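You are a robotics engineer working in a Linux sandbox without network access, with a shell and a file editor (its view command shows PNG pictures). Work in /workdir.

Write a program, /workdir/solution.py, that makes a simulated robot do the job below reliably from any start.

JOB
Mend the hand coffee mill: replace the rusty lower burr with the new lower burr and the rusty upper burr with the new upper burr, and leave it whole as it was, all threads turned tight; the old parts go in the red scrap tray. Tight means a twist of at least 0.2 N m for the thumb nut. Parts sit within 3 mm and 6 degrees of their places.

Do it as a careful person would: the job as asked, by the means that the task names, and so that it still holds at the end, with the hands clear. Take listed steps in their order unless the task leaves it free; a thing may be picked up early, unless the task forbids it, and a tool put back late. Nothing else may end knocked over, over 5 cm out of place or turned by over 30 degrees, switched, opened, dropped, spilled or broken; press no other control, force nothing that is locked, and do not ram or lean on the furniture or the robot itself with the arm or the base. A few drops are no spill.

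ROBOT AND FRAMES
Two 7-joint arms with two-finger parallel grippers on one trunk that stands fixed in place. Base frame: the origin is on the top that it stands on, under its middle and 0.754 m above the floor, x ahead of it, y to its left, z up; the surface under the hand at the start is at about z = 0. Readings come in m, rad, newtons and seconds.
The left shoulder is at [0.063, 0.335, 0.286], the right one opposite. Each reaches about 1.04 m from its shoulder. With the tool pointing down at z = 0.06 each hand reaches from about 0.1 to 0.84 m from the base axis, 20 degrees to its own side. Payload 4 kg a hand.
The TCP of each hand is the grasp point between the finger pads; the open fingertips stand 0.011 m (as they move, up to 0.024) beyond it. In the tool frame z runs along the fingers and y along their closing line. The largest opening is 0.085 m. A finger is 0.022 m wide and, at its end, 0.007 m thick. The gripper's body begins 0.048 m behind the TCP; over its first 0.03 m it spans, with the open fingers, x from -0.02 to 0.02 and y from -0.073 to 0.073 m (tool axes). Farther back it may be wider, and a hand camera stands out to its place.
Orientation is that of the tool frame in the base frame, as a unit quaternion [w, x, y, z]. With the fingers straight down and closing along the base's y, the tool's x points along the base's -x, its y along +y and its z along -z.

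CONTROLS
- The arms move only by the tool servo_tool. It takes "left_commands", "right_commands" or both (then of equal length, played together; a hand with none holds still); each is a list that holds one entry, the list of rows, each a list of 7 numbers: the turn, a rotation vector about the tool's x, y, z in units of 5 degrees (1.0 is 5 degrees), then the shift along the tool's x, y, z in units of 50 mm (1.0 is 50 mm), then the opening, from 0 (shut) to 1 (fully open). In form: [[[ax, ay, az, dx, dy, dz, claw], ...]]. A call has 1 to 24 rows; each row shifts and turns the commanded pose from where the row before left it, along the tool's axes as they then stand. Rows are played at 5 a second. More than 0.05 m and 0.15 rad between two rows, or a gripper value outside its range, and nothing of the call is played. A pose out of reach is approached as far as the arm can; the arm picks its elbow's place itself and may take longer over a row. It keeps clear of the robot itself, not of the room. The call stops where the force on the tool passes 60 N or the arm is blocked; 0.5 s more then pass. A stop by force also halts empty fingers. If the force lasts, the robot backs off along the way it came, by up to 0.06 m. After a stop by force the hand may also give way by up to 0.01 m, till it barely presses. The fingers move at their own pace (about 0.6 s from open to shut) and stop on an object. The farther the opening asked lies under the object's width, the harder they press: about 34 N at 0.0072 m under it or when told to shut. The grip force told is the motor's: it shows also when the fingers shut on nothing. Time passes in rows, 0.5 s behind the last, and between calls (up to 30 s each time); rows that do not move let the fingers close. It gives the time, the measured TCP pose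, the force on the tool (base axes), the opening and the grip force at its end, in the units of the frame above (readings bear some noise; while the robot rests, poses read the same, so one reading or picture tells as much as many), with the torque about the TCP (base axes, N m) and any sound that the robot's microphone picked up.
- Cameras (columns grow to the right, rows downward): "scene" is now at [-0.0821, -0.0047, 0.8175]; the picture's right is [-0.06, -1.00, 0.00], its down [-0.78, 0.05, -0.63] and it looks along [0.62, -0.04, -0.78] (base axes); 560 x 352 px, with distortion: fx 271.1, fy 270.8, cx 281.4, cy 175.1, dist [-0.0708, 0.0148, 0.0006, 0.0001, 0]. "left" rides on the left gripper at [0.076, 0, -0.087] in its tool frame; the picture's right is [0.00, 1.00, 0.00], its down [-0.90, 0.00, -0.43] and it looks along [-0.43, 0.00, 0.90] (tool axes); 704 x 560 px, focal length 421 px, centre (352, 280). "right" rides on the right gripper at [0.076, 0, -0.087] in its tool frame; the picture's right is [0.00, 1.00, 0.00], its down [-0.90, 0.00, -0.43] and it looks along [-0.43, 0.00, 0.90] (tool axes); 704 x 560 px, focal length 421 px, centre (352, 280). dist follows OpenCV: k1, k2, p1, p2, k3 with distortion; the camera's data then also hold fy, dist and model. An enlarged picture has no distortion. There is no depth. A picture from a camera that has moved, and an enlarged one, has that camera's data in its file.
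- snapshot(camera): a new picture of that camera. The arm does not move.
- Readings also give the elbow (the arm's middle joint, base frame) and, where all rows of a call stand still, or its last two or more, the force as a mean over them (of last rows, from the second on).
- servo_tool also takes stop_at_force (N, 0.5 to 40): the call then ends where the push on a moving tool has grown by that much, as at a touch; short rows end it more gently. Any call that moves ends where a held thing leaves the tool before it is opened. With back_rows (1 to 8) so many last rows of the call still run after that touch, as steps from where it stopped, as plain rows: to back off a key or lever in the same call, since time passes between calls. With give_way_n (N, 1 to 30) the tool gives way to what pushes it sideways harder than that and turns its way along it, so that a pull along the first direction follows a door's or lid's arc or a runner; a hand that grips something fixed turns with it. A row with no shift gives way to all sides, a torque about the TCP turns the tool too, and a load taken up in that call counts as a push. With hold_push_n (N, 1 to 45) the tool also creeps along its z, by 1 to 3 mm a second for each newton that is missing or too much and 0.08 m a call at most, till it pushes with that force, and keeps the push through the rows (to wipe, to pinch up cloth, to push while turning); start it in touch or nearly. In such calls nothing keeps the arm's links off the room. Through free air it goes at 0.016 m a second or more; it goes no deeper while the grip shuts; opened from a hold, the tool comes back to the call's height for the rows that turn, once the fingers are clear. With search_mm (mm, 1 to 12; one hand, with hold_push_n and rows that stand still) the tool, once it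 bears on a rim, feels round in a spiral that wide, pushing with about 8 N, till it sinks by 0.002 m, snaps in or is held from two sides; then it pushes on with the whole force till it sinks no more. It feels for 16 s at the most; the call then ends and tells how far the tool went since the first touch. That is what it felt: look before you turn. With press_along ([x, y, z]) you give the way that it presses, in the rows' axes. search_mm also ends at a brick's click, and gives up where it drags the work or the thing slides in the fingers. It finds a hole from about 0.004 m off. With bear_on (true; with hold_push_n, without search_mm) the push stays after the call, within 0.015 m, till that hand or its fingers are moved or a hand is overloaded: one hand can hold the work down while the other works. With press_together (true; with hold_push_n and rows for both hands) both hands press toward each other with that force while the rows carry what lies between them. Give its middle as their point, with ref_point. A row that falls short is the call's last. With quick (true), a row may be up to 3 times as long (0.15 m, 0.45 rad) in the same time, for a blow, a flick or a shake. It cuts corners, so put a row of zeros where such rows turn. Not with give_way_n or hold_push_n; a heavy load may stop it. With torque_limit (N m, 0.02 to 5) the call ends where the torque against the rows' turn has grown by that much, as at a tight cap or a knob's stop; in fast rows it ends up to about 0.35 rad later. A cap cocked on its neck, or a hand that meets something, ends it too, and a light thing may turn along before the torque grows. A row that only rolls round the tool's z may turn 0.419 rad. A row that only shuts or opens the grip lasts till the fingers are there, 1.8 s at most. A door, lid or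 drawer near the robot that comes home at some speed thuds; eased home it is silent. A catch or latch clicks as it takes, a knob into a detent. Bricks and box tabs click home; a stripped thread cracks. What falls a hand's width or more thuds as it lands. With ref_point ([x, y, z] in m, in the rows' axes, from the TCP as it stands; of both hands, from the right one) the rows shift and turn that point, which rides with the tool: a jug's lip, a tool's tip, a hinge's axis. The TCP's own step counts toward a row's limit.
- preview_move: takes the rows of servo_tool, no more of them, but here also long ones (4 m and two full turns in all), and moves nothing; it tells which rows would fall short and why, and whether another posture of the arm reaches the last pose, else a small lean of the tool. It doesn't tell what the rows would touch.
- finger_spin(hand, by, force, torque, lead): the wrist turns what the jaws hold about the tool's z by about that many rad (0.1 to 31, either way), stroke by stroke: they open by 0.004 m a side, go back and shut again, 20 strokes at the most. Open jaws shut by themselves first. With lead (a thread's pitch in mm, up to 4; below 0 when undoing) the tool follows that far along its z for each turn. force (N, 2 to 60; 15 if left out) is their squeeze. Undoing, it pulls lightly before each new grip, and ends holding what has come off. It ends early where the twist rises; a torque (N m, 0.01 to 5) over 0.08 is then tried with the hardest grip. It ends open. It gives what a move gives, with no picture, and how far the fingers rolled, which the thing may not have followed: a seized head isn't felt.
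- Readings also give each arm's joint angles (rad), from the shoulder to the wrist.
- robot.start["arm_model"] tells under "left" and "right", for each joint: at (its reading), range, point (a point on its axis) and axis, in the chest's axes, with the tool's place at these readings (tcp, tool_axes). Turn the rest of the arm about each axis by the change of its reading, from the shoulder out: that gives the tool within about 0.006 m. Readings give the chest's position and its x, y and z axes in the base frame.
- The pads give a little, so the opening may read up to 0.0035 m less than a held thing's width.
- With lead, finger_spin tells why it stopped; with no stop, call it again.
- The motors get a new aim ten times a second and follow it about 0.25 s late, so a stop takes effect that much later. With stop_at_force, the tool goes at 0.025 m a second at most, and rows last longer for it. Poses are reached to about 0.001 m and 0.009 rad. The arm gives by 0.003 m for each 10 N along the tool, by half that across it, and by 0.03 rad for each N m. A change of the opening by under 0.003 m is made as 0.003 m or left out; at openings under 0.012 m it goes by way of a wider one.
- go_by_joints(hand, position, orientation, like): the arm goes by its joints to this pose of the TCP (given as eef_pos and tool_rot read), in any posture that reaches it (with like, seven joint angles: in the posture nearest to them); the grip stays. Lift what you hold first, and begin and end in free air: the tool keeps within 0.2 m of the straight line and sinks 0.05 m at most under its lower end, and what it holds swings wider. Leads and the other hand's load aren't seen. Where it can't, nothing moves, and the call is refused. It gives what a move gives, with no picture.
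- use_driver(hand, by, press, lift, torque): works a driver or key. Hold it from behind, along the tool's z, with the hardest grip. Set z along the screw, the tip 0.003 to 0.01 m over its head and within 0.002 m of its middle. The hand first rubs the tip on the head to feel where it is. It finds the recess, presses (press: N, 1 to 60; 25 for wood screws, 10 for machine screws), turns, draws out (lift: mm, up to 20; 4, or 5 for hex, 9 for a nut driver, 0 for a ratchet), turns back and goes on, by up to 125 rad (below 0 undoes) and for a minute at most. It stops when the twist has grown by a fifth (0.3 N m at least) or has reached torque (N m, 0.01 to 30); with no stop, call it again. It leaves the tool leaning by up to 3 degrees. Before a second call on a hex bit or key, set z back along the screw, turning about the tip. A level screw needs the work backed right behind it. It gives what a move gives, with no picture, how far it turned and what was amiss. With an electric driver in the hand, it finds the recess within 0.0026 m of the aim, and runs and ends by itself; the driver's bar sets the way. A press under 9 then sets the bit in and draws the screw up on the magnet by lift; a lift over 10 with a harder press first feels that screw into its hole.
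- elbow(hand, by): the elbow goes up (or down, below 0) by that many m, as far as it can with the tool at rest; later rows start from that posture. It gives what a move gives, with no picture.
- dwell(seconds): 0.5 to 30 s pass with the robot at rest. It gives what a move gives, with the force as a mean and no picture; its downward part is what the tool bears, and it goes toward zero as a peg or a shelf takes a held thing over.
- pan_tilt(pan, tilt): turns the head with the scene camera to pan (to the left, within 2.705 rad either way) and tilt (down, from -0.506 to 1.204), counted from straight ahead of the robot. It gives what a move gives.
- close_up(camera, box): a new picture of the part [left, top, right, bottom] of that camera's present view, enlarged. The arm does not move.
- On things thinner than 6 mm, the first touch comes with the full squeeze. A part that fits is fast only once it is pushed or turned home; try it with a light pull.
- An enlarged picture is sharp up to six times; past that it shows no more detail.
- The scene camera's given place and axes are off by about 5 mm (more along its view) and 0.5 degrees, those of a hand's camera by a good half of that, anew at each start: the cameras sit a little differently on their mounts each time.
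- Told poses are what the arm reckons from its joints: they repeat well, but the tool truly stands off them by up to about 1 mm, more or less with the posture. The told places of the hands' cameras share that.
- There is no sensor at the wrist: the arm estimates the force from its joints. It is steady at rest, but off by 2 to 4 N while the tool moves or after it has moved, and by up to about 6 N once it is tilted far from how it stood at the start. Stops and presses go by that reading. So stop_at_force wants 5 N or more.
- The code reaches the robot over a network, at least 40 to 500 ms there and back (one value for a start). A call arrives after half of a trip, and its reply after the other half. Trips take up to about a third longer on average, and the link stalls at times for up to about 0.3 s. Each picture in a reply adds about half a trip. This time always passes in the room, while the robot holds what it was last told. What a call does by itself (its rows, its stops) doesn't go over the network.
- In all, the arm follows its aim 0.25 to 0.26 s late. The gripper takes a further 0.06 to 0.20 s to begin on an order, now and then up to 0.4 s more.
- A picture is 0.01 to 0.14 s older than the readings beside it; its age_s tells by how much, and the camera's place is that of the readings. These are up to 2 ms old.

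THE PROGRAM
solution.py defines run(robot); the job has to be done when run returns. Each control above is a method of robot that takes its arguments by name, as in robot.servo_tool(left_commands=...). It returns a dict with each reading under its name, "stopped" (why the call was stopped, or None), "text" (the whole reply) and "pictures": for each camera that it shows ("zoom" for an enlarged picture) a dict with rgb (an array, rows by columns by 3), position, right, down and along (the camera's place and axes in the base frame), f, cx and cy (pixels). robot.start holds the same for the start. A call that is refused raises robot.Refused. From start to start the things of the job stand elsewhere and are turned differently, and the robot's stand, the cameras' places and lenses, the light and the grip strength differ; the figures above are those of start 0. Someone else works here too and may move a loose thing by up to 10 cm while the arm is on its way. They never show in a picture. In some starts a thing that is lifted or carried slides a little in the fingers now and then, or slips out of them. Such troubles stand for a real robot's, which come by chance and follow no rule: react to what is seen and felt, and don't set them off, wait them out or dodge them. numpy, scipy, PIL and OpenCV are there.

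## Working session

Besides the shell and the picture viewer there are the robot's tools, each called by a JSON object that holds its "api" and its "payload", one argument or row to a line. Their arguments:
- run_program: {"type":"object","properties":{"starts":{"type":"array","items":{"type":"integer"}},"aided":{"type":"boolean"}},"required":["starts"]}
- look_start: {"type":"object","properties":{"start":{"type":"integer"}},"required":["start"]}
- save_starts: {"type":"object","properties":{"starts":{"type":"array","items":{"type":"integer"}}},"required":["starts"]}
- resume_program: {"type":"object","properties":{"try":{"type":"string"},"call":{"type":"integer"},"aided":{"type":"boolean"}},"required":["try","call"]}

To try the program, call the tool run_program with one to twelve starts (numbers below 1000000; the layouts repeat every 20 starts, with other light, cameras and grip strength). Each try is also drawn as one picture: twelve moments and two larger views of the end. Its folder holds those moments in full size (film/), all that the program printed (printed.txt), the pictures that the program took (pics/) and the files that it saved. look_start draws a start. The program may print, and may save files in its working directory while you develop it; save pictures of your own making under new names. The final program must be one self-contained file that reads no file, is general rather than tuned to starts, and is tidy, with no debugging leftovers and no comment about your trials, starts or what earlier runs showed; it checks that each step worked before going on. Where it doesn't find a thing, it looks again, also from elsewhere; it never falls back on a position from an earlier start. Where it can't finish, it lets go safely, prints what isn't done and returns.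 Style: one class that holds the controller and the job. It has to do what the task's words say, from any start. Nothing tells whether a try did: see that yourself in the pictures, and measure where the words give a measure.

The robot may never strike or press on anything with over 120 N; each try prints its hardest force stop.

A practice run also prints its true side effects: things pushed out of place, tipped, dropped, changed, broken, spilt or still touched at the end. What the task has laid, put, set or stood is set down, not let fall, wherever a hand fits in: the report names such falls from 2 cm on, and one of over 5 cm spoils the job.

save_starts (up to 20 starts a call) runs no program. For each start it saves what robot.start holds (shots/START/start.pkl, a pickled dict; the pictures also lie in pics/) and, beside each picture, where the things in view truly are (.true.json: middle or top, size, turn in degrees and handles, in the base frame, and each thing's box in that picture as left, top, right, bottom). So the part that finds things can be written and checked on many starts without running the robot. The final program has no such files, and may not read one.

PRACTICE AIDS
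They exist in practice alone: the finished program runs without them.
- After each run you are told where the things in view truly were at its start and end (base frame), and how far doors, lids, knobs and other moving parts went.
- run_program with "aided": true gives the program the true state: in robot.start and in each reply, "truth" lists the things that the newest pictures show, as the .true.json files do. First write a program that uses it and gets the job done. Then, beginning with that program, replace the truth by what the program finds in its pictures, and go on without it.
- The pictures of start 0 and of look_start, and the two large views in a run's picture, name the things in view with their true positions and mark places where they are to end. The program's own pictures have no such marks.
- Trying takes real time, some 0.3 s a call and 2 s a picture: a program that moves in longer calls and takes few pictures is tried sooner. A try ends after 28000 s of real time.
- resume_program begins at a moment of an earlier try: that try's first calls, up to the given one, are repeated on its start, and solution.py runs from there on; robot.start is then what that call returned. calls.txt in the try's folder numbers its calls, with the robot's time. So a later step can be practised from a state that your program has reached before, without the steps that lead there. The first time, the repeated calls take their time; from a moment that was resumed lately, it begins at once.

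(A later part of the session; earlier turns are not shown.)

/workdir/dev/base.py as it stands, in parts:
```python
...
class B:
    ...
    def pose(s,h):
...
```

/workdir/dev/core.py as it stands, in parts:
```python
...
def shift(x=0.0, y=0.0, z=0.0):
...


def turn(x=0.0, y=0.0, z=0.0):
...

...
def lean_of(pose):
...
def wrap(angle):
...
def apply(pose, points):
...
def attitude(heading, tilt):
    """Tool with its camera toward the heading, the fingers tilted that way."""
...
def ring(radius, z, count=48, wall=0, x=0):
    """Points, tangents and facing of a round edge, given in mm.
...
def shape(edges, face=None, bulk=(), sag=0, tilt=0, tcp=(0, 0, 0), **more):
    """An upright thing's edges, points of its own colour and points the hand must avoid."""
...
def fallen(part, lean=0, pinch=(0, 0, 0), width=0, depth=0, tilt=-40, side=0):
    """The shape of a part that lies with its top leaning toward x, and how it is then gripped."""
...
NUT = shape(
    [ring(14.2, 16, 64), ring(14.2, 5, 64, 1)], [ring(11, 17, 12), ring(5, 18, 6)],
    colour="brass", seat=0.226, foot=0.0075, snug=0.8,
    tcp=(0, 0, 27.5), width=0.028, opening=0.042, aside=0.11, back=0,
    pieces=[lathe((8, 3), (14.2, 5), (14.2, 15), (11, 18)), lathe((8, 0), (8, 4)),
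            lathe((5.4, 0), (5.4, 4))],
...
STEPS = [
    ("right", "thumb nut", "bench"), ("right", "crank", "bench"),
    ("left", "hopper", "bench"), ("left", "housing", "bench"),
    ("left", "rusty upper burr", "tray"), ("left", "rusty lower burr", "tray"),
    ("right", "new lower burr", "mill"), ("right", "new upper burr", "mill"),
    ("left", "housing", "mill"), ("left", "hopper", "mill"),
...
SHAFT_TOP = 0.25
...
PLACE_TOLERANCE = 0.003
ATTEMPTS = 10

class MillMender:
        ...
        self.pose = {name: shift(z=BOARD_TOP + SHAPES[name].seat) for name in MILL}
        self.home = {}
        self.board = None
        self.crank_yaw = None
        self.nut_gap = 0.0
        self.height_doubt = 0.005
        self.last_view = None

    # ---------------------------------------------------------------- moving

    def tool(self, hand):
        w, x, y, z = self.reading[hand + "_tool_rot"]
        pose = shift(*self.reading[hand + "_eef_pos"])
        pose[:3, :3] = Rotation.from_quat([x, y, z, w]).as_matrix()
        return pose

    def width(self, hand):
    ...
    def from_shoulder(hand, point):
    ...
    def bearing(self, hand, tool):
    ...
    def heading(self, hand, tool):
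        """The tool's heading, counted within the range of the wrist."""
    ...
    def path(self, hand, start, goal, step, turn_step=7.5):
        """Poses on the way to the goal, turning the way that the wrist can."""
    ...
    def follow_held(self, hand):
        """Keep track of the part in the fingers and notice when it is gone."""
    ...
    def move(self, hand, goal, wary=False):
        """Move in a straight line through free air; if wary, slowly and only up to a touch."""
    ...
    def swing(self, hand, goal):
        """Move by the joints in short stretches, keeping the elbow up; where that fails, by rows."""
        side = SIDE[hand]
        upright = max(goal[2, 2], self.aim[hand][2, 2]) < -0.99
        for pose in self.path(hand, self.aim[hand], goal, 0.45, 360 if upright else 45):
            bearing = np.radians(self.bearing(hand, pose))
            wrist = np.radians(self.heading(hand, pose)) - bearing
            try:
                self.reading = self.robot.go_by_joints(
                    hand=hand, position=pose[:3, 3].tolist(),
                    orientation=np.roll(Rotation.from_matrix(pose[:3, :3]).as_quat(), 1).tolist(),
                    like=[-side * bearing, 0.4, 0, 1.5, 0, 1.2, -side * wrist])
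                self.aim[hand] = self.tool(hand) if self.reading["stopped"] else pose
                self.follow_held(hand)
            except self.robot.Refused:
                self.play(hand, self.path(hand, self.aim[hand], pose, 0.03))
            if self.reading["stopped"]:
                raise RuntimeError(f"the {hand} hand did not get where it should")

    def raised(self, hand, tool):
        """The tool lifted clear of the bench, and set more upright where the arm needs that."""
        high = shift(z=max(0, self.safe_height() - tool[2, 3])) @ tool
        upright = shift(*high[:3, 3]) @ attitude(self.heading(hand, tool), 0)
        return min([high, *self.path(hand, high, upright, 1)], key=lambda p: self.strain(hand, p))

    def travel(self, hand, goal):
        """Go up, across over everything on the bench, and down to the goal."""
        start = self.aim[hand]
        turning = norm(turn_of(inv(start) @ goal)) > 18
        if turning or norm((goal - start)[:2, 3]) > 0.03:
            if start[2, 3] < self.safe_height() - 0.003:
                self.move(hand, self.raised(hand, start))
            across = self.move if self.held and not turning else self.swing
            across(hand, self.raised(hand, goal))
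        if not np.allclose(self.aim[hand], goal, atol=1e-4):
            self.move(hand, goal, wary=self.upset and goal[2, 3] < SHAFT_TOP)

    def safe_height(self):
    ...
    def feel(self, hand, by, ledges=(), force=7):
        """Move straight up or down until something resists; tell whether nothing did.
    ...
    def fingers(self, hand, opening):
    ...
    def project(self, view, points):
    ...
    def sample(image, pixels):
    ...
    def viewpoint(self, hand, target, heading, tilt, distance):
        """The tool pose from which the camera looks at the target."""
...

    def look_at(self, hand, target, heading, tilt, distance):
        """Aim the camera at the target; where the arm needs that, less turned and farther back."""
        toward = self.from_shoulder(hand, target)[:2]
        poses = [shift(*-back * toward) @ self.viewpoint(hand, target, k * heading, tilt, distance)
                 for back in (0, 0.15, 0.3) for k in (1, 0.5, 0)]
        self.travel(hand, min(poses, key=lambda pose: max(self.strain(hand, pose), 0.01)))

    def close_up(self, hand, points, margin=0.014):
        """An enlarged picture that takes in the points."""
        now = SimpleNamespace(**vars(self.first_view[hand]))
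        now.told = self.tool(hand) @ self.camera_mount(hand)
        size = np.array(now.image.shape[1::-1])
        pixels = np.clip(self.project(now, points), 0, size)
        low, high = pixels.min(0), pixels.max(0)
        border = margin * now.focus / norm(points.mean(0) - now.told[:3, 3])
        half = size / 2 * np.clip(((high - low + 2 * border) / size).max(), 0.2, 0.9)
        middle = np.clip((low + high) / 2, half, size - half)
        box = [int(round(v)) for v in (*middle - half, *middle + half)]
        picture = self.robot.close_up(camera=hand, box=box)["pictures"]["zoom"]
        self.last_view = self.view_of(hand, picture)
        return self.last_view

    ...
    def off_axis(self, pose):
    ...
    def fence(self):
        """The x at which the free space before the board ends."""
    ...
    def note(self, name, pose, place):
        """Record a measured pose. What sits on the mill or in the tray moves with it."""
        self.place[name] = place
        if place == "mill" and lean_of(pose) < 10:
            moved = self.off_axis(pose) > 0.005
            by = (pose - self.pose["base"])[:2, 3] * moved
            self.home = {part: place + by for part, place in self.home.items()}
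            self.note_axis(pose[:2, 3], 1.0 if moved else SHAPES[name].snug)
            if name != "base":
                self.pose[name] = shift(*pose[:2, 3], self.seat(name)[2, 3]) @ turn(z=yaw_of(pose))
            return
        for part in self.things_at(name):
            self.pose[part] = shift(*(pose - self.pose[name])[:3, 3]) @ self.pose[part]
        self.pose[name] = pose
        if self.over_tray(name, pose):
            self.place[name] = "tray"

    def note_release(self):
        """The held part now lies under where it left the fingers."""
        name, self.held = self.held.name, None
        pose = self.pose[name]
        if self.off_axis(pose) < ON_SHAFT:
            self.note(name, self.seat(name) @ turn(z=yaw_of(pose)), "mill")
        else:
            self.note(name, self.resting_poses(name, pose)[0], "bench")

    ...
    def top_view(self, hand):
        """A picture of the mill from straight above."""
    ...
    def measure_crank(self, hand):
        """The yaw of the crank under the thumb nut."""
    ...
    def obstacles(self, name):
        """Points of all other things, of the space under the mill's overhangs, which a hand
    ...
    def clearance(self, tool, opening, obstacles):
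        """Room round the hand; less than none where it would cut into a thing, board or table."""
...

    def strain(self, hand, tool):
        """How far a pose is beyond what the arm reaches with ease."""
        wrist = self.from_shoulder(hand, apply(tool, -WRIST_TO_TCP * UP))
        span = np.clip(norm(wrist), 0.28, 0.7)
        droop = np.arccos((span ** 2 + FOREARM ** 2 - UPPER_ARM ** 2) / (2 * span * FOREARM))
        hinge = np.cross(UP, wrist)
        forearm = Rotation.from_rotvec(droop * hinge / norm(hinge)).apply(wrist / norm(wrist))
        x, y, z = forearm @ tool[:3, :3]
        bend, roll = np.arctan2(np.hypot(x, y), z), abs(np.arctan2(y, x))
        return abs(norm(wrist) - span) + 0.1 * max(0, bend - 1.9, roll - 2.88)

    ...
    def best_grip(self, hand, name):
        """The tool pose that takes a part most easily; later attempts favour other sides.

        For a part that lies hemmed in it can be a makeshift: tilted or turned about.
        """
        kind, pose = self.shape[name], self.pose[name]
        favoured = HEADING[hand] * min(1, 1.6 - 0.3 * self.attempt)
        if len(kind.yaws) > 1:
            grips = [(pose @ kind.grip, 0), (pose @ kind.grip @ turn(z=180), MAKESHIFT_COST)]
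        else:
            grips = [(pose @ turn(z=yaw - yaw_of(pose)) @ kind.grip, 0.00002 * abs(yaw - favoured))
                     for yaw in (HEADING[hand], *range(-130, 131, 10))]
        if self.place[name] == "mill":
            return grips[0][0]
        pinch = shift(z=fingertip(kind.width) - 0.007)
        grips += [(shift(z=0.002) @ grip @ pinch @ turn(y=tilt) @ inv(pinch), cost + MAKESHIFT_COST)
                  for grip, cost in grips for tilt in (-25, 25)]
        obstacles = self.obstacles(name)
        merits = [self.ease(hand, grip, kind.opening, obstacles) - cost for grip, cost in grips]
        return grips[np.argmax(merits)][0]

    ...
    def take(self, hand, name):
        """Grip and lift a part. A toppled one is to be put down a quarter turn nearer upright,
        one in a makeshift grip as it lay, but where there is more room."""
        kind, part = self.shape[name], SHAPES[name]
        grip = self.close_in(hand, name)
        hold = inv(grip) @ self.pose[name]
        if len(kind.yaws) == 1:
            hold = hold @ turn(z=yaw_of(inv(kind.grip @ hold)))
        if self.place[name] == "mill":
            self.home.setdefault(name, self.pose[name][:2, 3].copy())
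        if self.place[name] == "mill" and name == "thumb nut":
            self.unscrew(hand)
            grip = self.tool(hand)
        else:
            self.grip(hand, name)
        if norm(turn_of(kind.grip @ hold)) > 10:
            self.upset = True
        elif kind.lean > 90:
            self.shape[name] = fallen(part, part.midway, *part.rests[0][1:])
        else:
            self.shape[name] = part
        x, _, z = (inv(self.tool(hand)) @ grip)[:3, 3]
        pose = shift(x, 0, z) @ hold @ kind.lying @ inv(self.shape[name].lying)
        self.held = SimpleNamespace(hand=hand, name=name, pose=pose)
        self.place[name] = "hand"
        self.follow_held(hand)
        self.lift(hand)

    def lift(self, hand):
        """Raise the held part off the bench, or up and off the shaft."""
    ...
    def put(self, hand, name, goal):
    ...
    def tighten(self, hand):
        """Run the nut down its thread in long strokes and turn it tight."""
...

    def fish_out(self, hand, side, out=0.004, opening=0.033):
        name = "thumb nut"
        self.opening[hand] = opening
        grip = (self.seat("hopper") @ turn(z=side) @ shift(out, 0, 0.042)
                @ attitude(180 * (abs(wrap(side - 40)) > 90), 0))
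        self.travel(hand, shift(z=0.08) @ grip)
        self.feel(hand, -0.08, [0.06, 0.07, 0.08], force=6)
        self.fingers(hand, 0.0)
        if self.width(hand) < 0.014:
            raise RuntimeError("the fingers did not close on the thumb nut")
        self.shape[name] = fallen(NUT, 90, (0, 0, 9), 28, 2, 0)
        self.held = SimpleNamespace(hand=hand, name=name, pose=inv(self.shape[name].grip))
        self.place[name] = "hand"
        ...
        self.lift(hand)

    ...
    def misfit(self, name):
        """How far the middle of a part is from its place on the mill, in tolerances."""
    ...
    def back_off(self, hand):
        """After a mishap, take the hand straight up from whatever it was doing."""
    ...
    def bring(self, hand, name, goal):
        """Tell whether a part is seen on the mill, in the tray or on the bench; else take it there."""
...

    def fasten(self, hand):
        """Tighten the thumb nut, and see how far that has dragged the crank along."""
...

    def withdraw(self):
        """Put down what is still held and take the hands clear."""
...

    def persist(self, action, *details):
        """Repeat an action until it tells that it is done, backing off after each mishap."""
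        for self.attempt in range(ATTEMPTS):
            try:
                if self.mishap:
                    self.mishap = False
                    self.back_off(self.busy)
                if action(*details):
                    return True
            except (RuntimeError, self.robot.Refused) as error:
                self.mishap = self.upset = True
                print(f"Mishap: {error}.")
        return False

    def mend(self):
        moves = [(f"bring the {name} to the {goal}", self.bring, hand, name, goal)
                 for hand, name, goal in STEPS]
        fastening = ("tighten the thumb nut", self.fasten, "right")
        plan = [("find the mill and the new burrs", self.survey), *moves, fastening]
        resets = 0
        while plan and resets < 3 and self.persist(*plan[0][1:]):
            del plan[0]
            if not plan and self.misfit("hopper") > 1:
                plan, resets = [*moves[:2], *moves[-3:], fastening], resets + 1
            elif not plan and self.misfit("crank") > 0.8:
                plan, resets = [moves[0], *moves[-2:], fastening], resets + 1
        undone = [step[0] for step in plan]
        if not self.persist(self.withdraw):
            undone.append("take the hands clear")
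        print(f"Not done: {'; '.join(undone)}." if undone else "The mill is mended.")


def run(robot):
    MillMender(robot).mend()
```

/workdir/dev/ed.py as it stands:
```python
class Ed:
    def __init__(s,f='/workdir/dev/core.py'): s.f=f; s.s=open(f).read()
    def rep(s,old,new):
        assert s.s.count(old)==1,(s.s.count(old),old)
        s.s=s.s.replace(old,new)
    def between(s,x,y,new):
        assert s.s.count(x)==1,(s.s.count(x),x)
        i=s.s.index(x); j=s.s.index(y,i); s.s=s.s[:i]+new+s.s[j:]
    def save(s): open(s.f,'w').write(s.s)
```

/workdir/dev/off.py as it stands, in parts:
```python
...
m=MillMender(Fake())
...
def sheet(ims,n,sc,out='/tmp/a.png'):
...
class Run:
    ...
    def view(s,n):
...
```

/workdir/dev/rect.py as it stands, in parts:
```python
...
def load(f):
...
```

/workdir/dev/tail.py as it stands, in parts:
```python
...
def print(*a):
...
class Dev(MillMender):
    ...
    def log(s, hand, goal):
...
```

```bash
cd /workdir/dev; cat > nutset.py <<'X'
from off import *
import re,sys
out=pickle.load(open('nutset.pkl','rb')) if os.path.exists('nutset.pkl') else []
for d in sorted(glob.glob('/workdir/runs/%s_*'%sys.argv[1])):
    r=Run(os.path.basename(d))
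    L=open(d+'/log.txt').read()
    st=[pickle.loads(v) for k,v in r.states.items() if k!='lies' and k>0][0]
    crank=True
    for l in L.split('\n'):
        if l.startswith('STEP') and 'crank' in l: crank=False
        mm=re.match(r'NUT (-?\d+) (\d+)',l)
        if not mm: continue
        v=r.view(int(mm.group(2)))
        t=v.truth.get('thumb nut')
        h=v.truth.get('bean hopper')
        az=None
        if t and 0.15<t['centre'][2]<0.215:
            dd=np.array(t['centre'][:2])-st['pose']['base'][:2,3]; az=np.degrees(np.arctan2(dd[1],dd[0]))
        del v.image
        out.append(dict(run=os.path.basename(d),n=int(mm.group(2)),view=v,err=dict(m.camera_error),base=st['pose']['base'],az=az,crank=crank,t=t))
pickle.dump(out,open('nutset.pkl','wb')); print(len(out))
X
python3 nutset.py 022; python3 - <<'X'
from off import *
S=pickle.load(open('nutset.pkl','rb'))
ims=[]
for s in [x for x in S if x['crank']][:12]+[x for x in S if not x['crank']][::4][:12]:
    im=s['view'].rgb[:,:,::-1].copy(); cv2.putText(im,f"{s['run'][9:]} {s['n']} {s['t'] and s['t'].get('tilt')}",(5,30),0,1.0,(0,0,255),2); ims.append(im)
sheet(ims,6,0.42)
X
cd ..; dev/lg.sh 022_start7 193 211; dev/lg.sh 022_start9 110 160
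```

```text
84
[194] t477.6 r look_at.travel [452.5 -36.8 410.4] h69.9 e [-0.2 0.4 1. ] [-0.3 -0.2 -0.1] F [-1.7,1.5,-1.4] Tz -0.21 w 0.0416
[196] t479.4 r travel.move [451.4 -37.8 375.6] h70.1 e [-0.6 -0.2 0.2] [-0.2 -0.1 0.1] F [0.3,1.9,-1.4] Tz -0.14 w 0.0416
[198] t484.8 r look_at.travel [389.4 -208. 311.7] h70.1 e [-0.7 -0.4 -0.1] [-0.1 0.2 0.1] F [0.8,0.2,-1.7] Tz 0.14 w 0.0416
LIES [197] thumb nut True 0 [459. -9.3 11.9] lean 1.2 yaw 0.0 [(0.48,90,-101),(0.46,180,0),(0.82,0,0)] cpu 2 TRUE [0.46,-0.01,0.021] [0.012,0.03] yaw 114.0 tilt 0
[201] t496.0 r find.travel [459.8 -8.9 309.7] h40.1 e [0.3 0.1 -0.3] [-0.2 0.1 0.1] F [-0.3,1.3,-1.4] Tz 0.02 w 0.0416
[202] t497.9 r travel.move [459.7 -9. 99.9] h40.0 e [0.2 0. 0.5] [-0. 0.1 -0. ] F [-0.5,0.8,-1.9] Tz -0.15 w 0.0416
FIT [203] thumb nut sup 0.59 col 0.83 [459.4 -10.4 11.7] lean 0.0 yaw 0.0 moved [0.4 -1.1 -0.3] TRUE [0.46,-0.01,0.021] [0.012,0.03] yaw 114.0 tilt 0
[204] t501.4 r travel.move [459.3 -8.7 309.3] h40.1 e [-0.2 0.3 -0.7] [-0.1 0. 0.1] F [-0.6,0.9,-2.3] Tz -0.04 w 0.0416
[205] t505.9 r close_in.travel [459.5 -10.6 309.1] h110.1 e [0.1 -0.2 -0.9] [-0. 0.2 0.1] F [-1.1,1.0,-1.2] Tz -0.05 w 0.0416
[206] t508.1 r travel.move [459.6 -10.4 115. ] h110.1 e [0.2 0. 30.8] [-0. 0. 0.1] F [-1.0,0.4,1.0] Tz 0.14 w 0.0421 ['stops so far: 1,the hardest at 60 N','STOP6 the force on the tool passed its limit at 60 N (the readings are fr
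Mishap the right hand did not get where it should
[207] t510.7 r back_off.feel [459.9 -9.9 154.9] h110.1 e [0.3 0.5 -0.1] [0. 0. -0.] F [-0.5,1.4,-1.1] Tz -0.2 w 0.0416 ['stops so far: 1,the hardest at 60 N']
[208] t512.4 r travel.move [460.4 -9.8 311. ] h110.0 e [0.8 0.6 1. ] [0.1 0.1 -0.2] F [-1.2,1.4,-2.3] Tz -0.04 w 0.0416 ['stops so far: 1,the hardest at 60 N']
[210] t517.1 r top_view.travel [547.4 -59.5 373.9] h70.0 e [0.3 -0.4 0.5] [-0.1 -0. -0. ] F [0.5,-0.1,-1.9] Tz 0.01 w 0.0416 ['stops so far: 1,the hardest at 60 N']
LEFT TRUE [0.46,-0.01,0.021] [0.012,0.03] yaw 114.0 tilt 0 TRUE [0.555,-0.031,0.191] [0.164,0.218] yaw 90.0 tilt 0
[111] t250.6 r look_at.travel [664.6 75.6 375.5] h34.9 e [0.3 0.2 0.1] [-0. -0.2 -0.1] F [-1.1,-0.9,0.8] Tz -0.12 w 0.0418
[114] t256.9 r look_at.travel [616.9 -103.5 311.6] h70.3 e [-0.1 0.1 -0.1] [0. -0.2 0.3] F [0.2,-0.7,-1.5] Tz -0.08 w 0.0418
LIES [112] thumb nut True 180 [685.6 95.1 3.3] lean 3.4 yaw -0.0 [(0.46,90,-180),(0.57,180,0),(0.62,0,0)] cpu 3 TRUE [0.688,0.095,0.009] [0.0,0.018] yaw -122.0 tilt 180
[118] t269.1 r swing.swing [654.5 -0.6 310.8] h-11.3 e [-14.4 -38.6 0.4] [-8.9 -17.1 29.9] F [-1.0,-1.5,0.1] Tz 0.13 w 0.0418 ['right hand out of reach,approached as far as the arm can: row 2 (row 2: joint 4 at its end (1 is at th
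[119] t273.4 r close_in.travel [684.9 84.4 309.4] h-80.2 e [-1.3 -0.8 -0.6] [0.4 -0.2 -0.3] F [0.6,0.3,-0.2] Tz 0.08 w 0.0418
[120] t283.3 r travel.move [685.7 84.9 72. ] h-80.3 e [-0.5 -0.3 -2.8] [0.5 -0.2 -0.3] F [0.3,-0.7,-0.2] Tz -0.22 w 0.0418
[121] t287.1 r close_in.feel [685.8 85.9 27.5] h-80.1 e [-0.4 0.7 -2.3] [0.5 -0. -0.2] F [-0.9,0.0,0.5] Tz -0.09 w 0.0418
[122] t288.4 r grip.fingers [685.7 86. 27.6] h-80.1 e [-0.5 0.8 -2.2] [-0. -0.1 -0.2] F [-0.6,1.1,-1.0] Tz -0.12 w 0.0281
[123] t290.4 r lift.feel [685.6 85.6 58.5] h-80.1 e [-0.6 0.4 -1.7] [-0. -0.1 -0.2] F [0.3,0.9,-2.4] Tz -0.11 w 0.0281
[124] t294.3 r travel.move [684.8 84.6 307.6] h-80.3 e [-1.4 -0.6 -2.4] [0.2 -0.2 -0.4] F [0.0,1.3,-0.1] Tz -0.12 w 0.0281
[125] t295.4 r swing.swing [683.3 82.4 307.4] h-79.1 e [34.4 60.9 -2.6] [15.7 8.1 -37.5] F [0.5,-0.9,-2.0] Tz -0.1 w 0.0281 ['right hand out of reach,approached as far as the arm can: row 1 (row 1: joint 4 at its end (1 is at the 
[126] t296.5 r swing.swing [680.8 79.6 306.9] h-78.0 e [69.1 121.7 -3.1] [24.8 27. -72.7] F [-1.1,0.6,0.3] Tz -0.19 w 0.0281 ['right hand out of reach,approached as far as the arm can: row 1 (row 1: joint 4 at its end (1 is at the
[127] t297.6 r swing.swing [678.1 77. 306.4] h-77.0 e [103.7 182.8 -3.6] [22.5 55.5 -103.9] F [0.7,0.3,-1.1] Tz -0.05 w 0.0281 ['right hand out of reach,approached as far as the arm can: row 1 (row 1: joint 4 at its end (1 is at t
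[128] t298.8 r swing.swing [676. 74.3 306.4] h-75.9 e [138.8 243.7 -3.6] [3.2 88.8 -126.9] F [-0.6,0.0,-0.3] Tz -0.16 w 0.0281 ['right hand out of reach,approached as far as the arm can: row 1 (row 1: joint 4 at its end (1 is at t
[129] t299.8 r swing.swing [673. 72.3 305.7] h-74.9 e [173.1 305.4 -4.3] [36.8 -112.9 128.8] F [1.3,0.4,-2.5] Tz -0.03 w 0.0281 ['right hand out of reach,approached as far as the arm can: row 1 (row 1: joint 4 at its end (1 is at 
[129] t299.8 r put.travel [673. 72.3 305.7] h-74.9 e [173.1 305.4 -4.3] [36.8 -112.9 128.8] F [1.3,0.4,-2.5] Tz -0.03 w 0.0281 ['right hand out of reach,approached as far as the arm can: row 1 (row 1: joint 4 at its end (1 is at t
[130] t300.8 r travel.move [671.3 69.2 305.9] h-73.5 e [171.4 302.3 -4.1] [38.1 -113.2 129.9] F [1.1,0.6,-1.0] Tz -0.12 w 0.0281 ['right hand out of reach,approached as far as the arm can: row 1 (row 1: joint 4 at its end (1 is at
Mishap: the right hand did not get where it should.
[131] t303.1 r travel.move [670.4 69.3 309.2] h-73.5 e [-0.9 0.1 -0.8] [-0. -0. 0.] F [-0.9,-0.6,-2.0] Tz -0.35 w 0.0281
[132] t304.2 r swing.swing [669. 67.4 309.1] h-73.2 e [32. 58.7 -0.9] [14.1 9.2 -36.5] F [-0.2,-0.6,-0.8] Tz -0.26 w 0.0281 ['right hand out of reach,approached as far as the arm can: row 1 (row 1: joint 4 at its end (1 is at the 
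[133] t305.2 r swing.swing [666.5 65.5 308.7] h-72.0 e [63.8 117.2 -1.3] [21.5 27.8 -70.6] F [0.0,0.8,-1.0] Tz 0.03 w 0.0281 ['right hand out of reach,approached as far as the arm can: row 1 (row 1: joint 4 at its end (1 is at the
[134] t306.3 r swing.swing [665. 63.2 307.9] h-70.8 e [96.5 175.4 -2.1] [18.1 54.4 -100.6] F [1.4,0.4,-0.9] Tz 0.16 w 0.0281 ['right hand out of reach,approached as far as the arm can: row 1 (row 1: joint 4 at its end (1 is at the
[135] t307.6 r swing.swing [662.4 60.4 308. ] h-69.9 e [128.2 233. -2. ] [-1.2 84.7 -123.9] F [0.1,0.7,-2.2] Tz -0.04 w 0.0281 ['right hand out of reach,approached as far as the arm can: row 1 (row 1: joint 4 at its end (1 is at t
[136] t308.7 r swing.swing [660.5 57.9 306.9] h-68.6 e [160.6 291. -3.1] [-41.2 110.9 -135. ] F [-0.1,-1.4,-1.5] Tz -0.17 w 0.0281 ['right hand out of reach,approached as far as the arm can: row 1 (row 1: joint 4 at its end (1 is 
[136] t308.7 r put.travel [660.5 57.9 306.9] h-68.6 e [160.6 291. -3.1] [-41.2 110.9 -135. ] F [-0.1,-1.4,-1.5] Tz -0.17 w 0.0281 ['right hand out of reach,approached as far as the arm can: row 1 (row 1: joint 4 at its end (1 is a
[137] t309.6 r travel.move [658.7 55.2 307.5] h-67.5 e [158.8 288.3 -2.5] [-42. 109.9 -134.4] F [-0.2,0.8,0.1] Tz -0.22 w 0.0281 ['right hand out of reach,approached as far as the arm can: row 1 (row 1: joint 4 at its end (1 is at
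Mishap: the right hand did not get where it should.
[138] t311.8 r swing.swing [656.1 52.7 306.2] h-66.1 e [29.2 55.2 -1.8] [12.4 9.5 -34.2] F [-0.3,0.0,0.1] Tz -0.12 w 0.0281 ['right hand out of reach,approached as far as the arm can: row 1 (row 1: joint 4 at its end (1 is at the 
[139] t312.9 r swing.swing [653.5 50.2 306. ] h-64.7 e [58.3 110.3 -2.5] [18.2 27.5 -66.9] F [-0.9,-1.8,-1.6] Tz -0.05 w 0.0281 ['right hand out of reach,approached as far as the arm can: row 1 (row 1: joint 4 at its end (1 is at 
[140] t314.1 r swing.swing [651.1 46.8 306.1] h-62.8 e [87.7 164.6 -2.9] [13.3 51.6 -95.9] F [0.0,-0.3,-0.9] Tz -0.06 w 0.0281 ['right hand out of reach,approached as far as the arm can: row 1 (row 1: joint 4 at its end (1 is at t
[141] t315.2 r swing.swing [649. 43.3 305.3] h-61.4 e [117.3 218.7 -4.2] [-6.4 78. -119.5] F [-0.1,-1.6,-2.0] Tz -0.21 w 0.0281 ['right hand out of reach,approached as far as the arm can: row 1 (row 1: joint 4 at its end (1 is at 
[142] t316.3 r swing.swing [645.9 38.9 305.2] h-59.3 e [146. 272. -4.8] [-44.3 99.3 -132.9] F [-0.1,-0.3,-0.6] Tz -0.23 w 0.0281 ['right hand out of reach,approached as far as the arm can: row 1 (row 1: joint 4 at its end (1 is at
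[142] t316.3 r put.travel [645.9 38.9 305.2] h-59.3 e [146. 272. -4.8] [-44.3 99.3 -132.9] F [-0.1,-0.3,-0.6] Tz -0.23 w 0.0281 ['right hand out of reach,approached as far as the arm can: row 1 (row 1: joint 4 at its end (1 is at 
[143] t317.4 r travel.move [643.2 35.5 304.5] h-57.3 e [143.3 268.6 -5.5] [-45. 97.1 -132.1] F [-1.1,-0.3,-1.5] Tz -0.24 w 0.0281 ['right hand out of reach,approached as far as the arm can: row 1 (row 1: joint 4 at its end (1 is a
Mishap: the right hand did not get where it should.
[144] t319.4 r travel.move [642. 35.6 309.3] h-57.4 e [-1.2 0.1 -0.7] [-0. -0.2 -0.2] F [-0.2,-0.3,-2.6] Tz -0.13 w 0.0281
[146] t324.3 r swing.swing [585.3 -72. 310.1] h13.0 e [-0.6 -0.1 0.1] [-0.1 -0.3 0.3] F [-0.8,-0.9,-0.4] Tz -0.04 w 0.0281
[149] t333.3 r put.travel [499.9 -233.3 310.3] h114.8 e [0. -0.2 0.3] [-0.2 0. -0.2] F [0.8,-0.5,-3.3] Tz -0.11 w 0.0281
[152] t344.4 r travel.move [500.8 -236.3 85.3] h114.8 e [-0.7 -0.7 -0.3] [-0. -0.3 -0.2] F [-0.5,0.1,-0.5] Tz -0.01 w 0.0281
[153] t348.4 r lower.feel [500.7 -235.7 36.5] h114.9 e [-0.8 -0.1 3.5] [0.4 -0.2 -0.1] F [0.0,0.1,-1.4] Tz -0.18 w 0.0281 ["STOP15 force
[154] t349.8 r let_go.fingers [501.8 -236.9 36.7] h114.9 e [0.3 -1.3 0.2] [-0.2 -0.1 -0.1] F [0.2,-0.3,-1.4] Tz -0.2 w 0.0421
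[155] t350.6 r set_down.move [501. -236.5 76.9] h114.9 e [-0.5 -0.9 0.4] [-0.3 -0.3 -0.1] F [0.5,1.0,-0.4] Tz -0.06 w 0.0421
[156] t352.7 r travel.move [500.9 -236.8 310.6] h114.9 e [-0.6 -1.2 0.6] [-0.2 -0.2 -0.1] F [0.7,-1.3,-1.1] Tz -0.21 w 0.0421
[158] t356.7 r look_at.travel [487.6 -249.4 409.2] h70.1 e [0.5 0.1 -0.2] [0.3 0.2 0.1] F [-0.1,-1.2,-0.6] Tz -0.17 w 0.0421
[160] t357.8 r travel.move [483.4 -251.5 375.5] h70.1 e [-0.1 -0.5 0.1] [0.3 0.2 0.1] F [-1.1,0.1,0.1] Tz -0.11 w 0.0421
```

View /tmp/a.png

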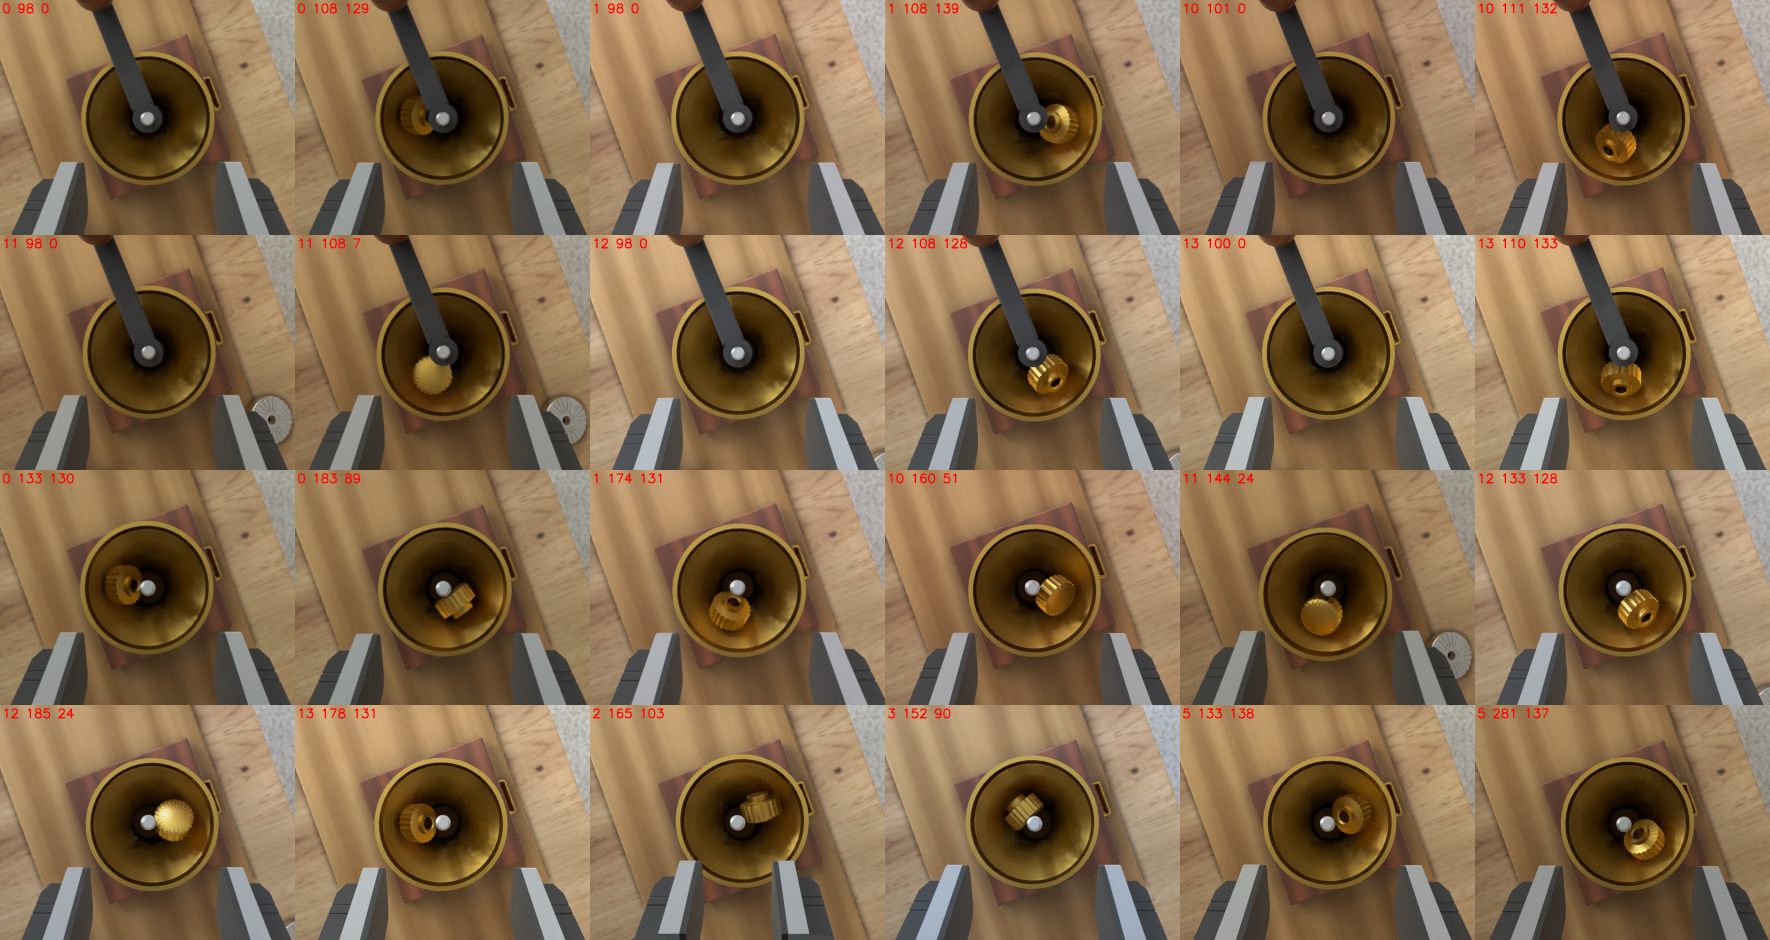

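```bash
cd /workdir/dev; python3 - <<'X'
from off import *
S=pickle.load(open('nutset.pkl','rb'))
for radii in ([12,14,16],[10,12,14,16],[12,14,16,18,20]):
  R=[]
  for s in S:
    v=s['view']; v.image=np.log(cv2.GaussianBlur(np.float32(v.rgb),(0,0),0.7)+10); m.camera_error=s['err']
    seat=shift(*s['base'][:2,3],0.164)
    P=np.array([ring(r,38,120)[:,0] for r in radii])
    c=m.sample(v.image,m.project(v,apply(seat,P)))
    g=(c[...,0]-c[...,2]).mean(0)
    g=np.maximum(g-np.median(g),0)
    g2=c[...,0].mean(0); g2=np.maximum(g2-np.median(g2),0)
    row=[]
    for gg in (g,g2,np.minimum(g,g2)):
        d=gg@ring(1,0,120,wall=1)[:,2]/120
        row+=[norm(d), np.nan if s['az'] is None else wrap(np.degrees(np.arctan2(d[1],d[0]))-s['az'])]
    R.append(row+[s['crank']])
  R=np.array(R); e=np.isnan(R[:,1])
  for k in (0,2,4):
    print(radii,k,'empty',R[e,k].max().round(3),'nut',np.sort(R[~e,k])[:4].round(3),'err',np.sort(abs(R[~e&(R[:,-1]==0),k+1]))[[-30,-5,-2,-1]])
r=Run('022_start7')
st=pickle.loads(r.states[193]); vars(m).update(st)
for p in ((.459,-.0093),(.4594,-.0104)):
  m.pose['thumb nut']=shift(*p,.012); m.place['thumb nut']='bench'; ob=m.obstacles('thumb nut')
  print([(h,round(1000*m.clearance(m.pose['thumb nut']@turn(z=h)@NUT.grip,NUT.opening,ob),1)) for h in range(-130,131,10)])
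  g=m.best_grip('right','thumb nut'); print(m.attempt,m.heading('right',g),lean_of(g))
print(m.fence(), m.pose['base'])
X
```

```text
[12, 14, 16] 0 empty 0.092 nut [0.01 0.01 0.01 0.02] err [ 12.53 149.1  166.78 169.26]
[12, 14, 16] 2 empty 0.173 nut [0.09 0.16 0.17 0.18] err [ 3.54  9.83 12.61 12.98]
[12, 14, 16] 4 empty 0.043 nut [0.01 0.01 0.01 0.02] err [ 14.    56.4  169.17 176.86]
[10, 12, 14, 16] 0 empty 0.068 nut [0.   0.01 0.01 0.01] err [ 11.57  49.86 114.72 165.88]
[10, 12, 14, 16] 2 empty 0.136 nut [0.13 0.14 0.14 0.15] err [ 2.99  9.2  12.9  13.24]
[10, 12, 14, 16] 4 empty 0.03 nut [0.01 0.01 0.02 0.02] err [ 10.75  38.9   52.81 173.72]
[12, 14, 16, 18, 20] 0 empty 0.08 nut [0.01 0.01 0.01 0.01] err [ 19.7  164.51 175.06 178.11]
[12, 14, 16, 18, 20] 2 empty 0.111 nut [0.08 0.14 0.14 0.15] err [ 3.28  9.42 12.34 12.88]
[12, 14, 16, 18, 20] 4 empty 0.042 nut [0.   0.   0.01 0.01] err [ 20.46 116.83 171.83 172.75]
[(-130, np.float64(-13.2)), (-120, np.float64(-15.1)), (-110, np.float64(-16.1)), (-100, np.float64(-16.5)), (-90, np.float64(-16.5)), (-80, np.float64(-15.2)), (-70, np.float64(-11.3)), (-60, np.float64(-14.7)), (-50, np.float64(-11.9)), (-40, np.float64(-13.5)), (-30, np.float64(-13.5)), (-20, np.float64(-12.9)), (-10, np.float64(-12.6)), (0, np.float64(-11.9)), (10, np.float64(-13.5)), (20, np.float64(-11.9)), (30, np.float64(-11.6)), (40, np.float64(-11.3)), (50, np.float64(-13.2)), (60, np.float64(-15.1)), (70, np.float64(-16.1)), (80, np.float64(-16.5)), (90, np.float64(-16.5)), (100, np.float64(-15.2)), (110, np.float64(-11.3)), (120, np.float64(-14.7)), (130, np.float64(-11.9))]
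1 39.999999999999986 180.0
[(-130, np.float64(-14.2)), (-120, np.float64(-14.6)), (-110, np.float64(-16.5)), (-100, np.float64(-16.5)), (-90, np.float64(-16.5)), (-80, np.float64(-15.4)), (-70, np.float64(-11.2)), (-60, np.float64(-14.7)), (-50, np.float64(-13.0)), (-40, np.float64(-13.5)), (-30, np.float64(-13.5)), (-20, np.float64(-13.5)), (-10, np.float64(-13.2)), (0, np.float64(-11.9)), (10, np.float64(-13.5)), (20, np.float64(-12.3)), (30, np.float64(-11.4)), (40, np.float64(-11.8)), (50, np.float64(-14.2)), (60, np.float64(-14.6)), (70, np.float64(-16.5)), (80, np.float64(-16.5)), (90, np.float64(-16.5)), (100, np.float64(-15.4)), (110, np.float64(-11.2)), (120, np.float64(-14.7)), (130, np.float64(-13.0))]
1 110.0 180.0
0.32661436624822127 [[ 1.   -0.01  0.    0.56]
 [ 0.01  1.    0.   -0.03]
 [ 0.    0.    1.    0.01]
 [ 0.    0.    0.    1.  ]]
```

```bash
cd /workdir/dev; python3 - <<'X'
from off import *
S=pickle.load(open('nutset.pkl','rb'))
for s in S:
    v=s['view']; v.image=np.log(cv2.GaussianBlur(np.float32(v.rgb),(0,0),0.7)+10)
for radii in ([12,14,16],[10,12,14],[8,10,12,14],[12,13,14],[11,12]):
  R=[]
  for s in S:
    v=s['view']; m.camera_error=s['err']
    seat=shift(*s['base'][:2,3],0.164)
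    P=np.array([ring(r,38,120)[:,0] for r in radii]+[ring(43.5,54,120)[:,0]])
    c=np.exp(m.sample(v.image,m.project(v,apply(seat,P))))
    b=c[...,0]-c[...,2]
    g=b[:-1].mean(0)/np.median(b[-1])
    row=[]
    for gg in (g,np.clip(g,0.4,0.6)*5,np.clip(g-np.median(g),0.1,0.3)*5):
        d=gg@ring(1,0,120,wall=1)[:,2]/120
        row+=[norm(d), np.nan if s['az'] is None else wrap(np.degrees(np.arctan2(d[1],d[0]))-s['az'])]
    R.append(row+[s['crank']])
  R=np.array(R); e=np.isnan(R[:,1])
  for k in (0,2,4):
    print(radii,k,'empty',R[e,k].max().round(3),'nut',np.sort(R[~e,k])[:4].round(3),'err',np.sort(abs(R[~e&(R[:,-1]==0),k+1]))[[-30,-5,-2,-1]])
print([(round(s['az'])) for s in S if s['crank'] and s['az'] is not None])
X
```

```text
[12, 14, 16] 0 empty 0.091 nut [0.12 0.14 0.14 0.14] err [ 4.03 13.12 17.56 19.91]
[12, 14, 16] 2 empty 0.014 nut [0.01 0.03 0.04 0.06] err [  2.56  11.17 121.23 168.65]
[12, 14, 16] 4 empty 0.067 nut [0.13 0.13 0.15 0.16] err [ 2.42  7.47  9.96 14.01]
[10, 12, 14] 0 empty 0.071 nut [0.09 0.1  0.11 0.13] err [ 3.76 11.79 15.69 18.91]
[10, 12, 14] 2 empty 0.0 nut [0.09 0.12 0.13 0.14] err [ 2.41  8.81 13.53 14.32]
[10, 12, 14] 4 empty 0.011 nut [0.11 0.15 0.19 0.2 ] err [ 2.48  8.81  9.56 14.32]
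[8, 10, 12, 14] 0 empty 0.059 nut [0.06 0.08 0.08 0.1 ] err [ 4.16 11.78 16.91 16.98]
[8, 10, 12, 14] 2 empty 0.0 nut [0.01 0.04 0.07 0.08] err [ 2.33  8.81  9.86 15.82]
[8, 10, 12, 14] 4 empty 0.004 nut [0.1  0.18 0.19 0.2 ] err [ 2.51  8.41 10.48 15.62]
[12, 13, 14] 0 empty 0.076 nut [0.12 0.14 0.14 0.14] err [ 4.65 13.08 20.97 21.05]
[12, 13, 14] 2 empty 0.0 nut [0.05 0.06 0.07 0.08] err [ 2.74  9.3  21.76 83.46]
[12, 13, 14] 4 empty 0.055 nut [0.09 0.14 0.14 0.15] err [ 3.05  8.32 14.32 20.75]
[11, 12] 0 empty 0.067 nut [0.07 0.08 0.09 0.13] err [ 3.61 13.51 17.52 20.06]
[11, 12] 2 empty 0.0 nut [0.04 0.08 0.11 0.12] err [ 2.88  8.71  9.43 14.32]
[11, 12] 4 empty 0.022 nut [0.09 0.12 0.16 0.17] err [ 2.74  9.33  9.55 14.82]
[149, -33, -129, -134, -74, -115, 14, 145, 3, 179, 27, 5]
```

```bash
cd /workdir/dev; python3 - <<'X'
from ed import Ed
e=Ed()
e.rep('''        for pose in self.path(hand, self.aim[hand], goal, 0.45, 360 if upright else 45):
            bearing''','''        way = self.path(hand, self.aim[hand], goal, 0.45, 360 if upright else 45)
        for pose in [*(self.within_reach(hand, [between]) for between in way[:-1]), goal]:
            bearing''')
e.between('    def look_at(self','    def close_up(self','''    def look_at(self, hand, target, heading, tilt, distance):
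        """Aim the camera at the target, headed more straight ahead where the arm needs that."""
        poses = [self.viewpoint(hand, target, k * heading, tilt, distance) for k in (1, 0.5, 0)]
        self.travel(hand, self.within_reach(hand, poses))

''')
e.rep('''    def raised(self, hand, tool):''','''    def within_reach(self, hand, poses):
        """The first of the poses that the arm reaches with ease, drawn nearer if none is."""
        drawn = [shift(*-back * self.from_shoulder(hand, pose[:3, 3])[:2]) @ pose
                 for back in (0, 0.15, 0.3) for pose in poses]
        return min(drawn, key=lambda pose: max(self.strain(hand, pose), 0.005))

    def raised(self, hand, tool):''')
e.rep('''            self.move(hand, goal, wary=self.upset and goal[2, 3] < SHAFT_TOP)
''','''            wary = goal[2, 3] < SHAFT_TOP and (self.upset or self.cramped(hand, goal))
            self.move(hand, goal, wary)
''')
e.rep('''    def strain(self, hand, tool):''','''    def cramped(self, hand, tool):
        obstacles = self.obstacles(self.held and self.held.name)
        return self.clearance(tool, self.opening[hand], obstacles) < 0.005

    def strain(self, hand, tool):''')
e.rep('*range(-130, 131, 10))]','*range(-180, 180, 10))]')
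e.rep('moved = self.off_axis(pose) > 0.005','moved = self.off_axis(pose) > 0.006')
e.rep('ATTEMPTS = 10','ATTEMPTS = 14')
e.between('    def fish_out(self','    # ------------------------------------------------------------','''    def nut_in_hopper(self, hand):
        """On which side of the shaft the thumb nut hides the hopper's dark throat, if it does."""
        self.opening[hand] = NUT.opening
        view = self.top_view(hand)
        rings = np.array([*(ring(r, 38, 120) for r in (8, 10, 12, 14)), ring(43.5, 54, 120, 1)])
        pixels = self.project(view, apply(self.seat("hopper"), rings[:, :, 0]))
        *throat, rim = np.exp(self.sample(view.image, pixels)) @ (1, 0, -1)
        brass = np.mean(throat, axis=0) / np.median(rim)
        x, y, _ = np.clip(brass - np.median(brass) - 0.1, 0, 0.2) @ rings[-1, :, 2]
        if np.median(brass) < 0.5 and np.hypot(x, y) > 0.7:
            return np.degrees(np.arctan2(y, x))
        return None

    def fish_out(self, hand):
        """Tell whether the hopper is seen empty; else take the thumb nut from it to the bench."""
        name, self.upset = "thumb nut", True
        if not self.held:
            side = self.nut_in_hopper(hand)
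            if side is None:
                return True
            backward = abs(wrap(side - self.bearing(hand, self.aim[hand]))) > 90
            grip = (self.seat("hopper") @ turn(z=side) @ shift(0.004 + self.attempt % 2 * 0.008)
                    @ shift(z=0.042) @ attitude(180 * backward, 0))
            self.opening[hand] = NUT.width + 0.005
            self.travel(hand, shift(z=0.08) @ grip)
            self.feel(hand, -0.08, [0.06, 0.07, 0.08], force=6)
            self.fingers(hand, 0.0)
            if self.width(hand) < 0.013:
                raise RuntimeError(f"the fingers did not close on the {name}")
            self.shape[name] = fallen(NUT, 90, (0, 0, 9), 28, 2, 0)
            self.note_grip(hand, name, inv(self.shape[name].grip))
            self.lift(hand)
        self.put(hand, name, "bench")
        return False

''')
e.rep('''        pose = shift(x, 0, z) @ hold @ kind.lying @ inv(self.shape[name].lying)
        self.held = SimpleNamespace(hand=hand, name=name, pose=pose)
        self.place[name] = "hand"
        self.follow_held(hand)
''','''        self.note_grip(hand, name, shift(x, 0, z) @ hold @ kind.lying @ inv(self.shape[name].lying))
''')
e.rep('''    def note_release(self):''','''    def note_grip(self, hand, name, pose):
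        """The part is now held, in that pose in the tool's frame."""
        self.held = SimpleNamespace(hand=hand, name=name, pose=pose)
        self.place[name] = "hand"
        self.follow_held(hand)

    def note_release(self):''')
e.between('    def fasten(self, hand):','    def withdraw','''    def fasten(self, hand, name):
        """Tighten the thumb nut, and see how far that has dragged the crank along."""
        if not self.bring(hand, name, "mill"):
            return False
        self.tighten(hand)
        self.measure_crank(hand)
        return True

''')
e.between('    def persist(self','def run(robot)','''    def persist(self, action, *details):
        """Repeat an action until it tells that it is done, backing off after each mishap.

        Gives "done", "failed", or "nut in hopper" if that stands in the action's way.
        """
        for self.attempt in range(ATTEMPTS):
            try:
                if self.mishap:
                    self.mishap = False
                    self.back_off(self.busy)
                    if "thumb nut" in details and self.nut_in_hopper(self.busy) is not None:
                        return "nut in hopper"
                if action(*details):
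                    return "done"
            except (RuntimeError, self.robot.Refused) as error:
                self.mishap = self.upset = True
                print(f"Mishap: {error}.")
        return "failed"

    def mend(self):
        moves = [(f"bring the {name} to the {goal}", self.bring, hand, name, goal)
                 for hand, name, goal in STEPS]
        nut_off, crank_off, hopper_off = moves[:3]
        fishing = ("get the thumb nut out of the hopper", self.fish_out, "right")
        fastening = ("tighten the thumb nut", self.fasten, "right", "thumb nut")
        rebuilding = [hopper_off, *moves[-4:], fastening]
        plan = [("find the mill and the new burrs", self.survey), *moves, fastening]
        for _ in range(3 * len(plan)):
            outcome = self.persist(*plan[0][1:])
            if outcome == "nut in hopper":
                plan = [crank_off, fishing, nut_off, *max(plan, rebuilding, key=len)]
            elif outcome == "done":
                del plan[0]
            if not plan and self.misfit("hopper") > 1:
                plan = [nut_off, crank_off, *rebuilding]
            elif not plan and self.misfit("crank") > 0.8:
                plan = [nut_off, *rebuilding[-3:]]
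            if not plan or outcome == "failed":
                break
        undone = [step[0] for step in plan]
        if self.persist(self.withdraw) != "done":
            undone.append("take the hands clear")
        print(f"Not done: {'; '.join(undone)}." if undone else "The mill is mended.")


''')
e.save()
X
```

```text
(no output)
```

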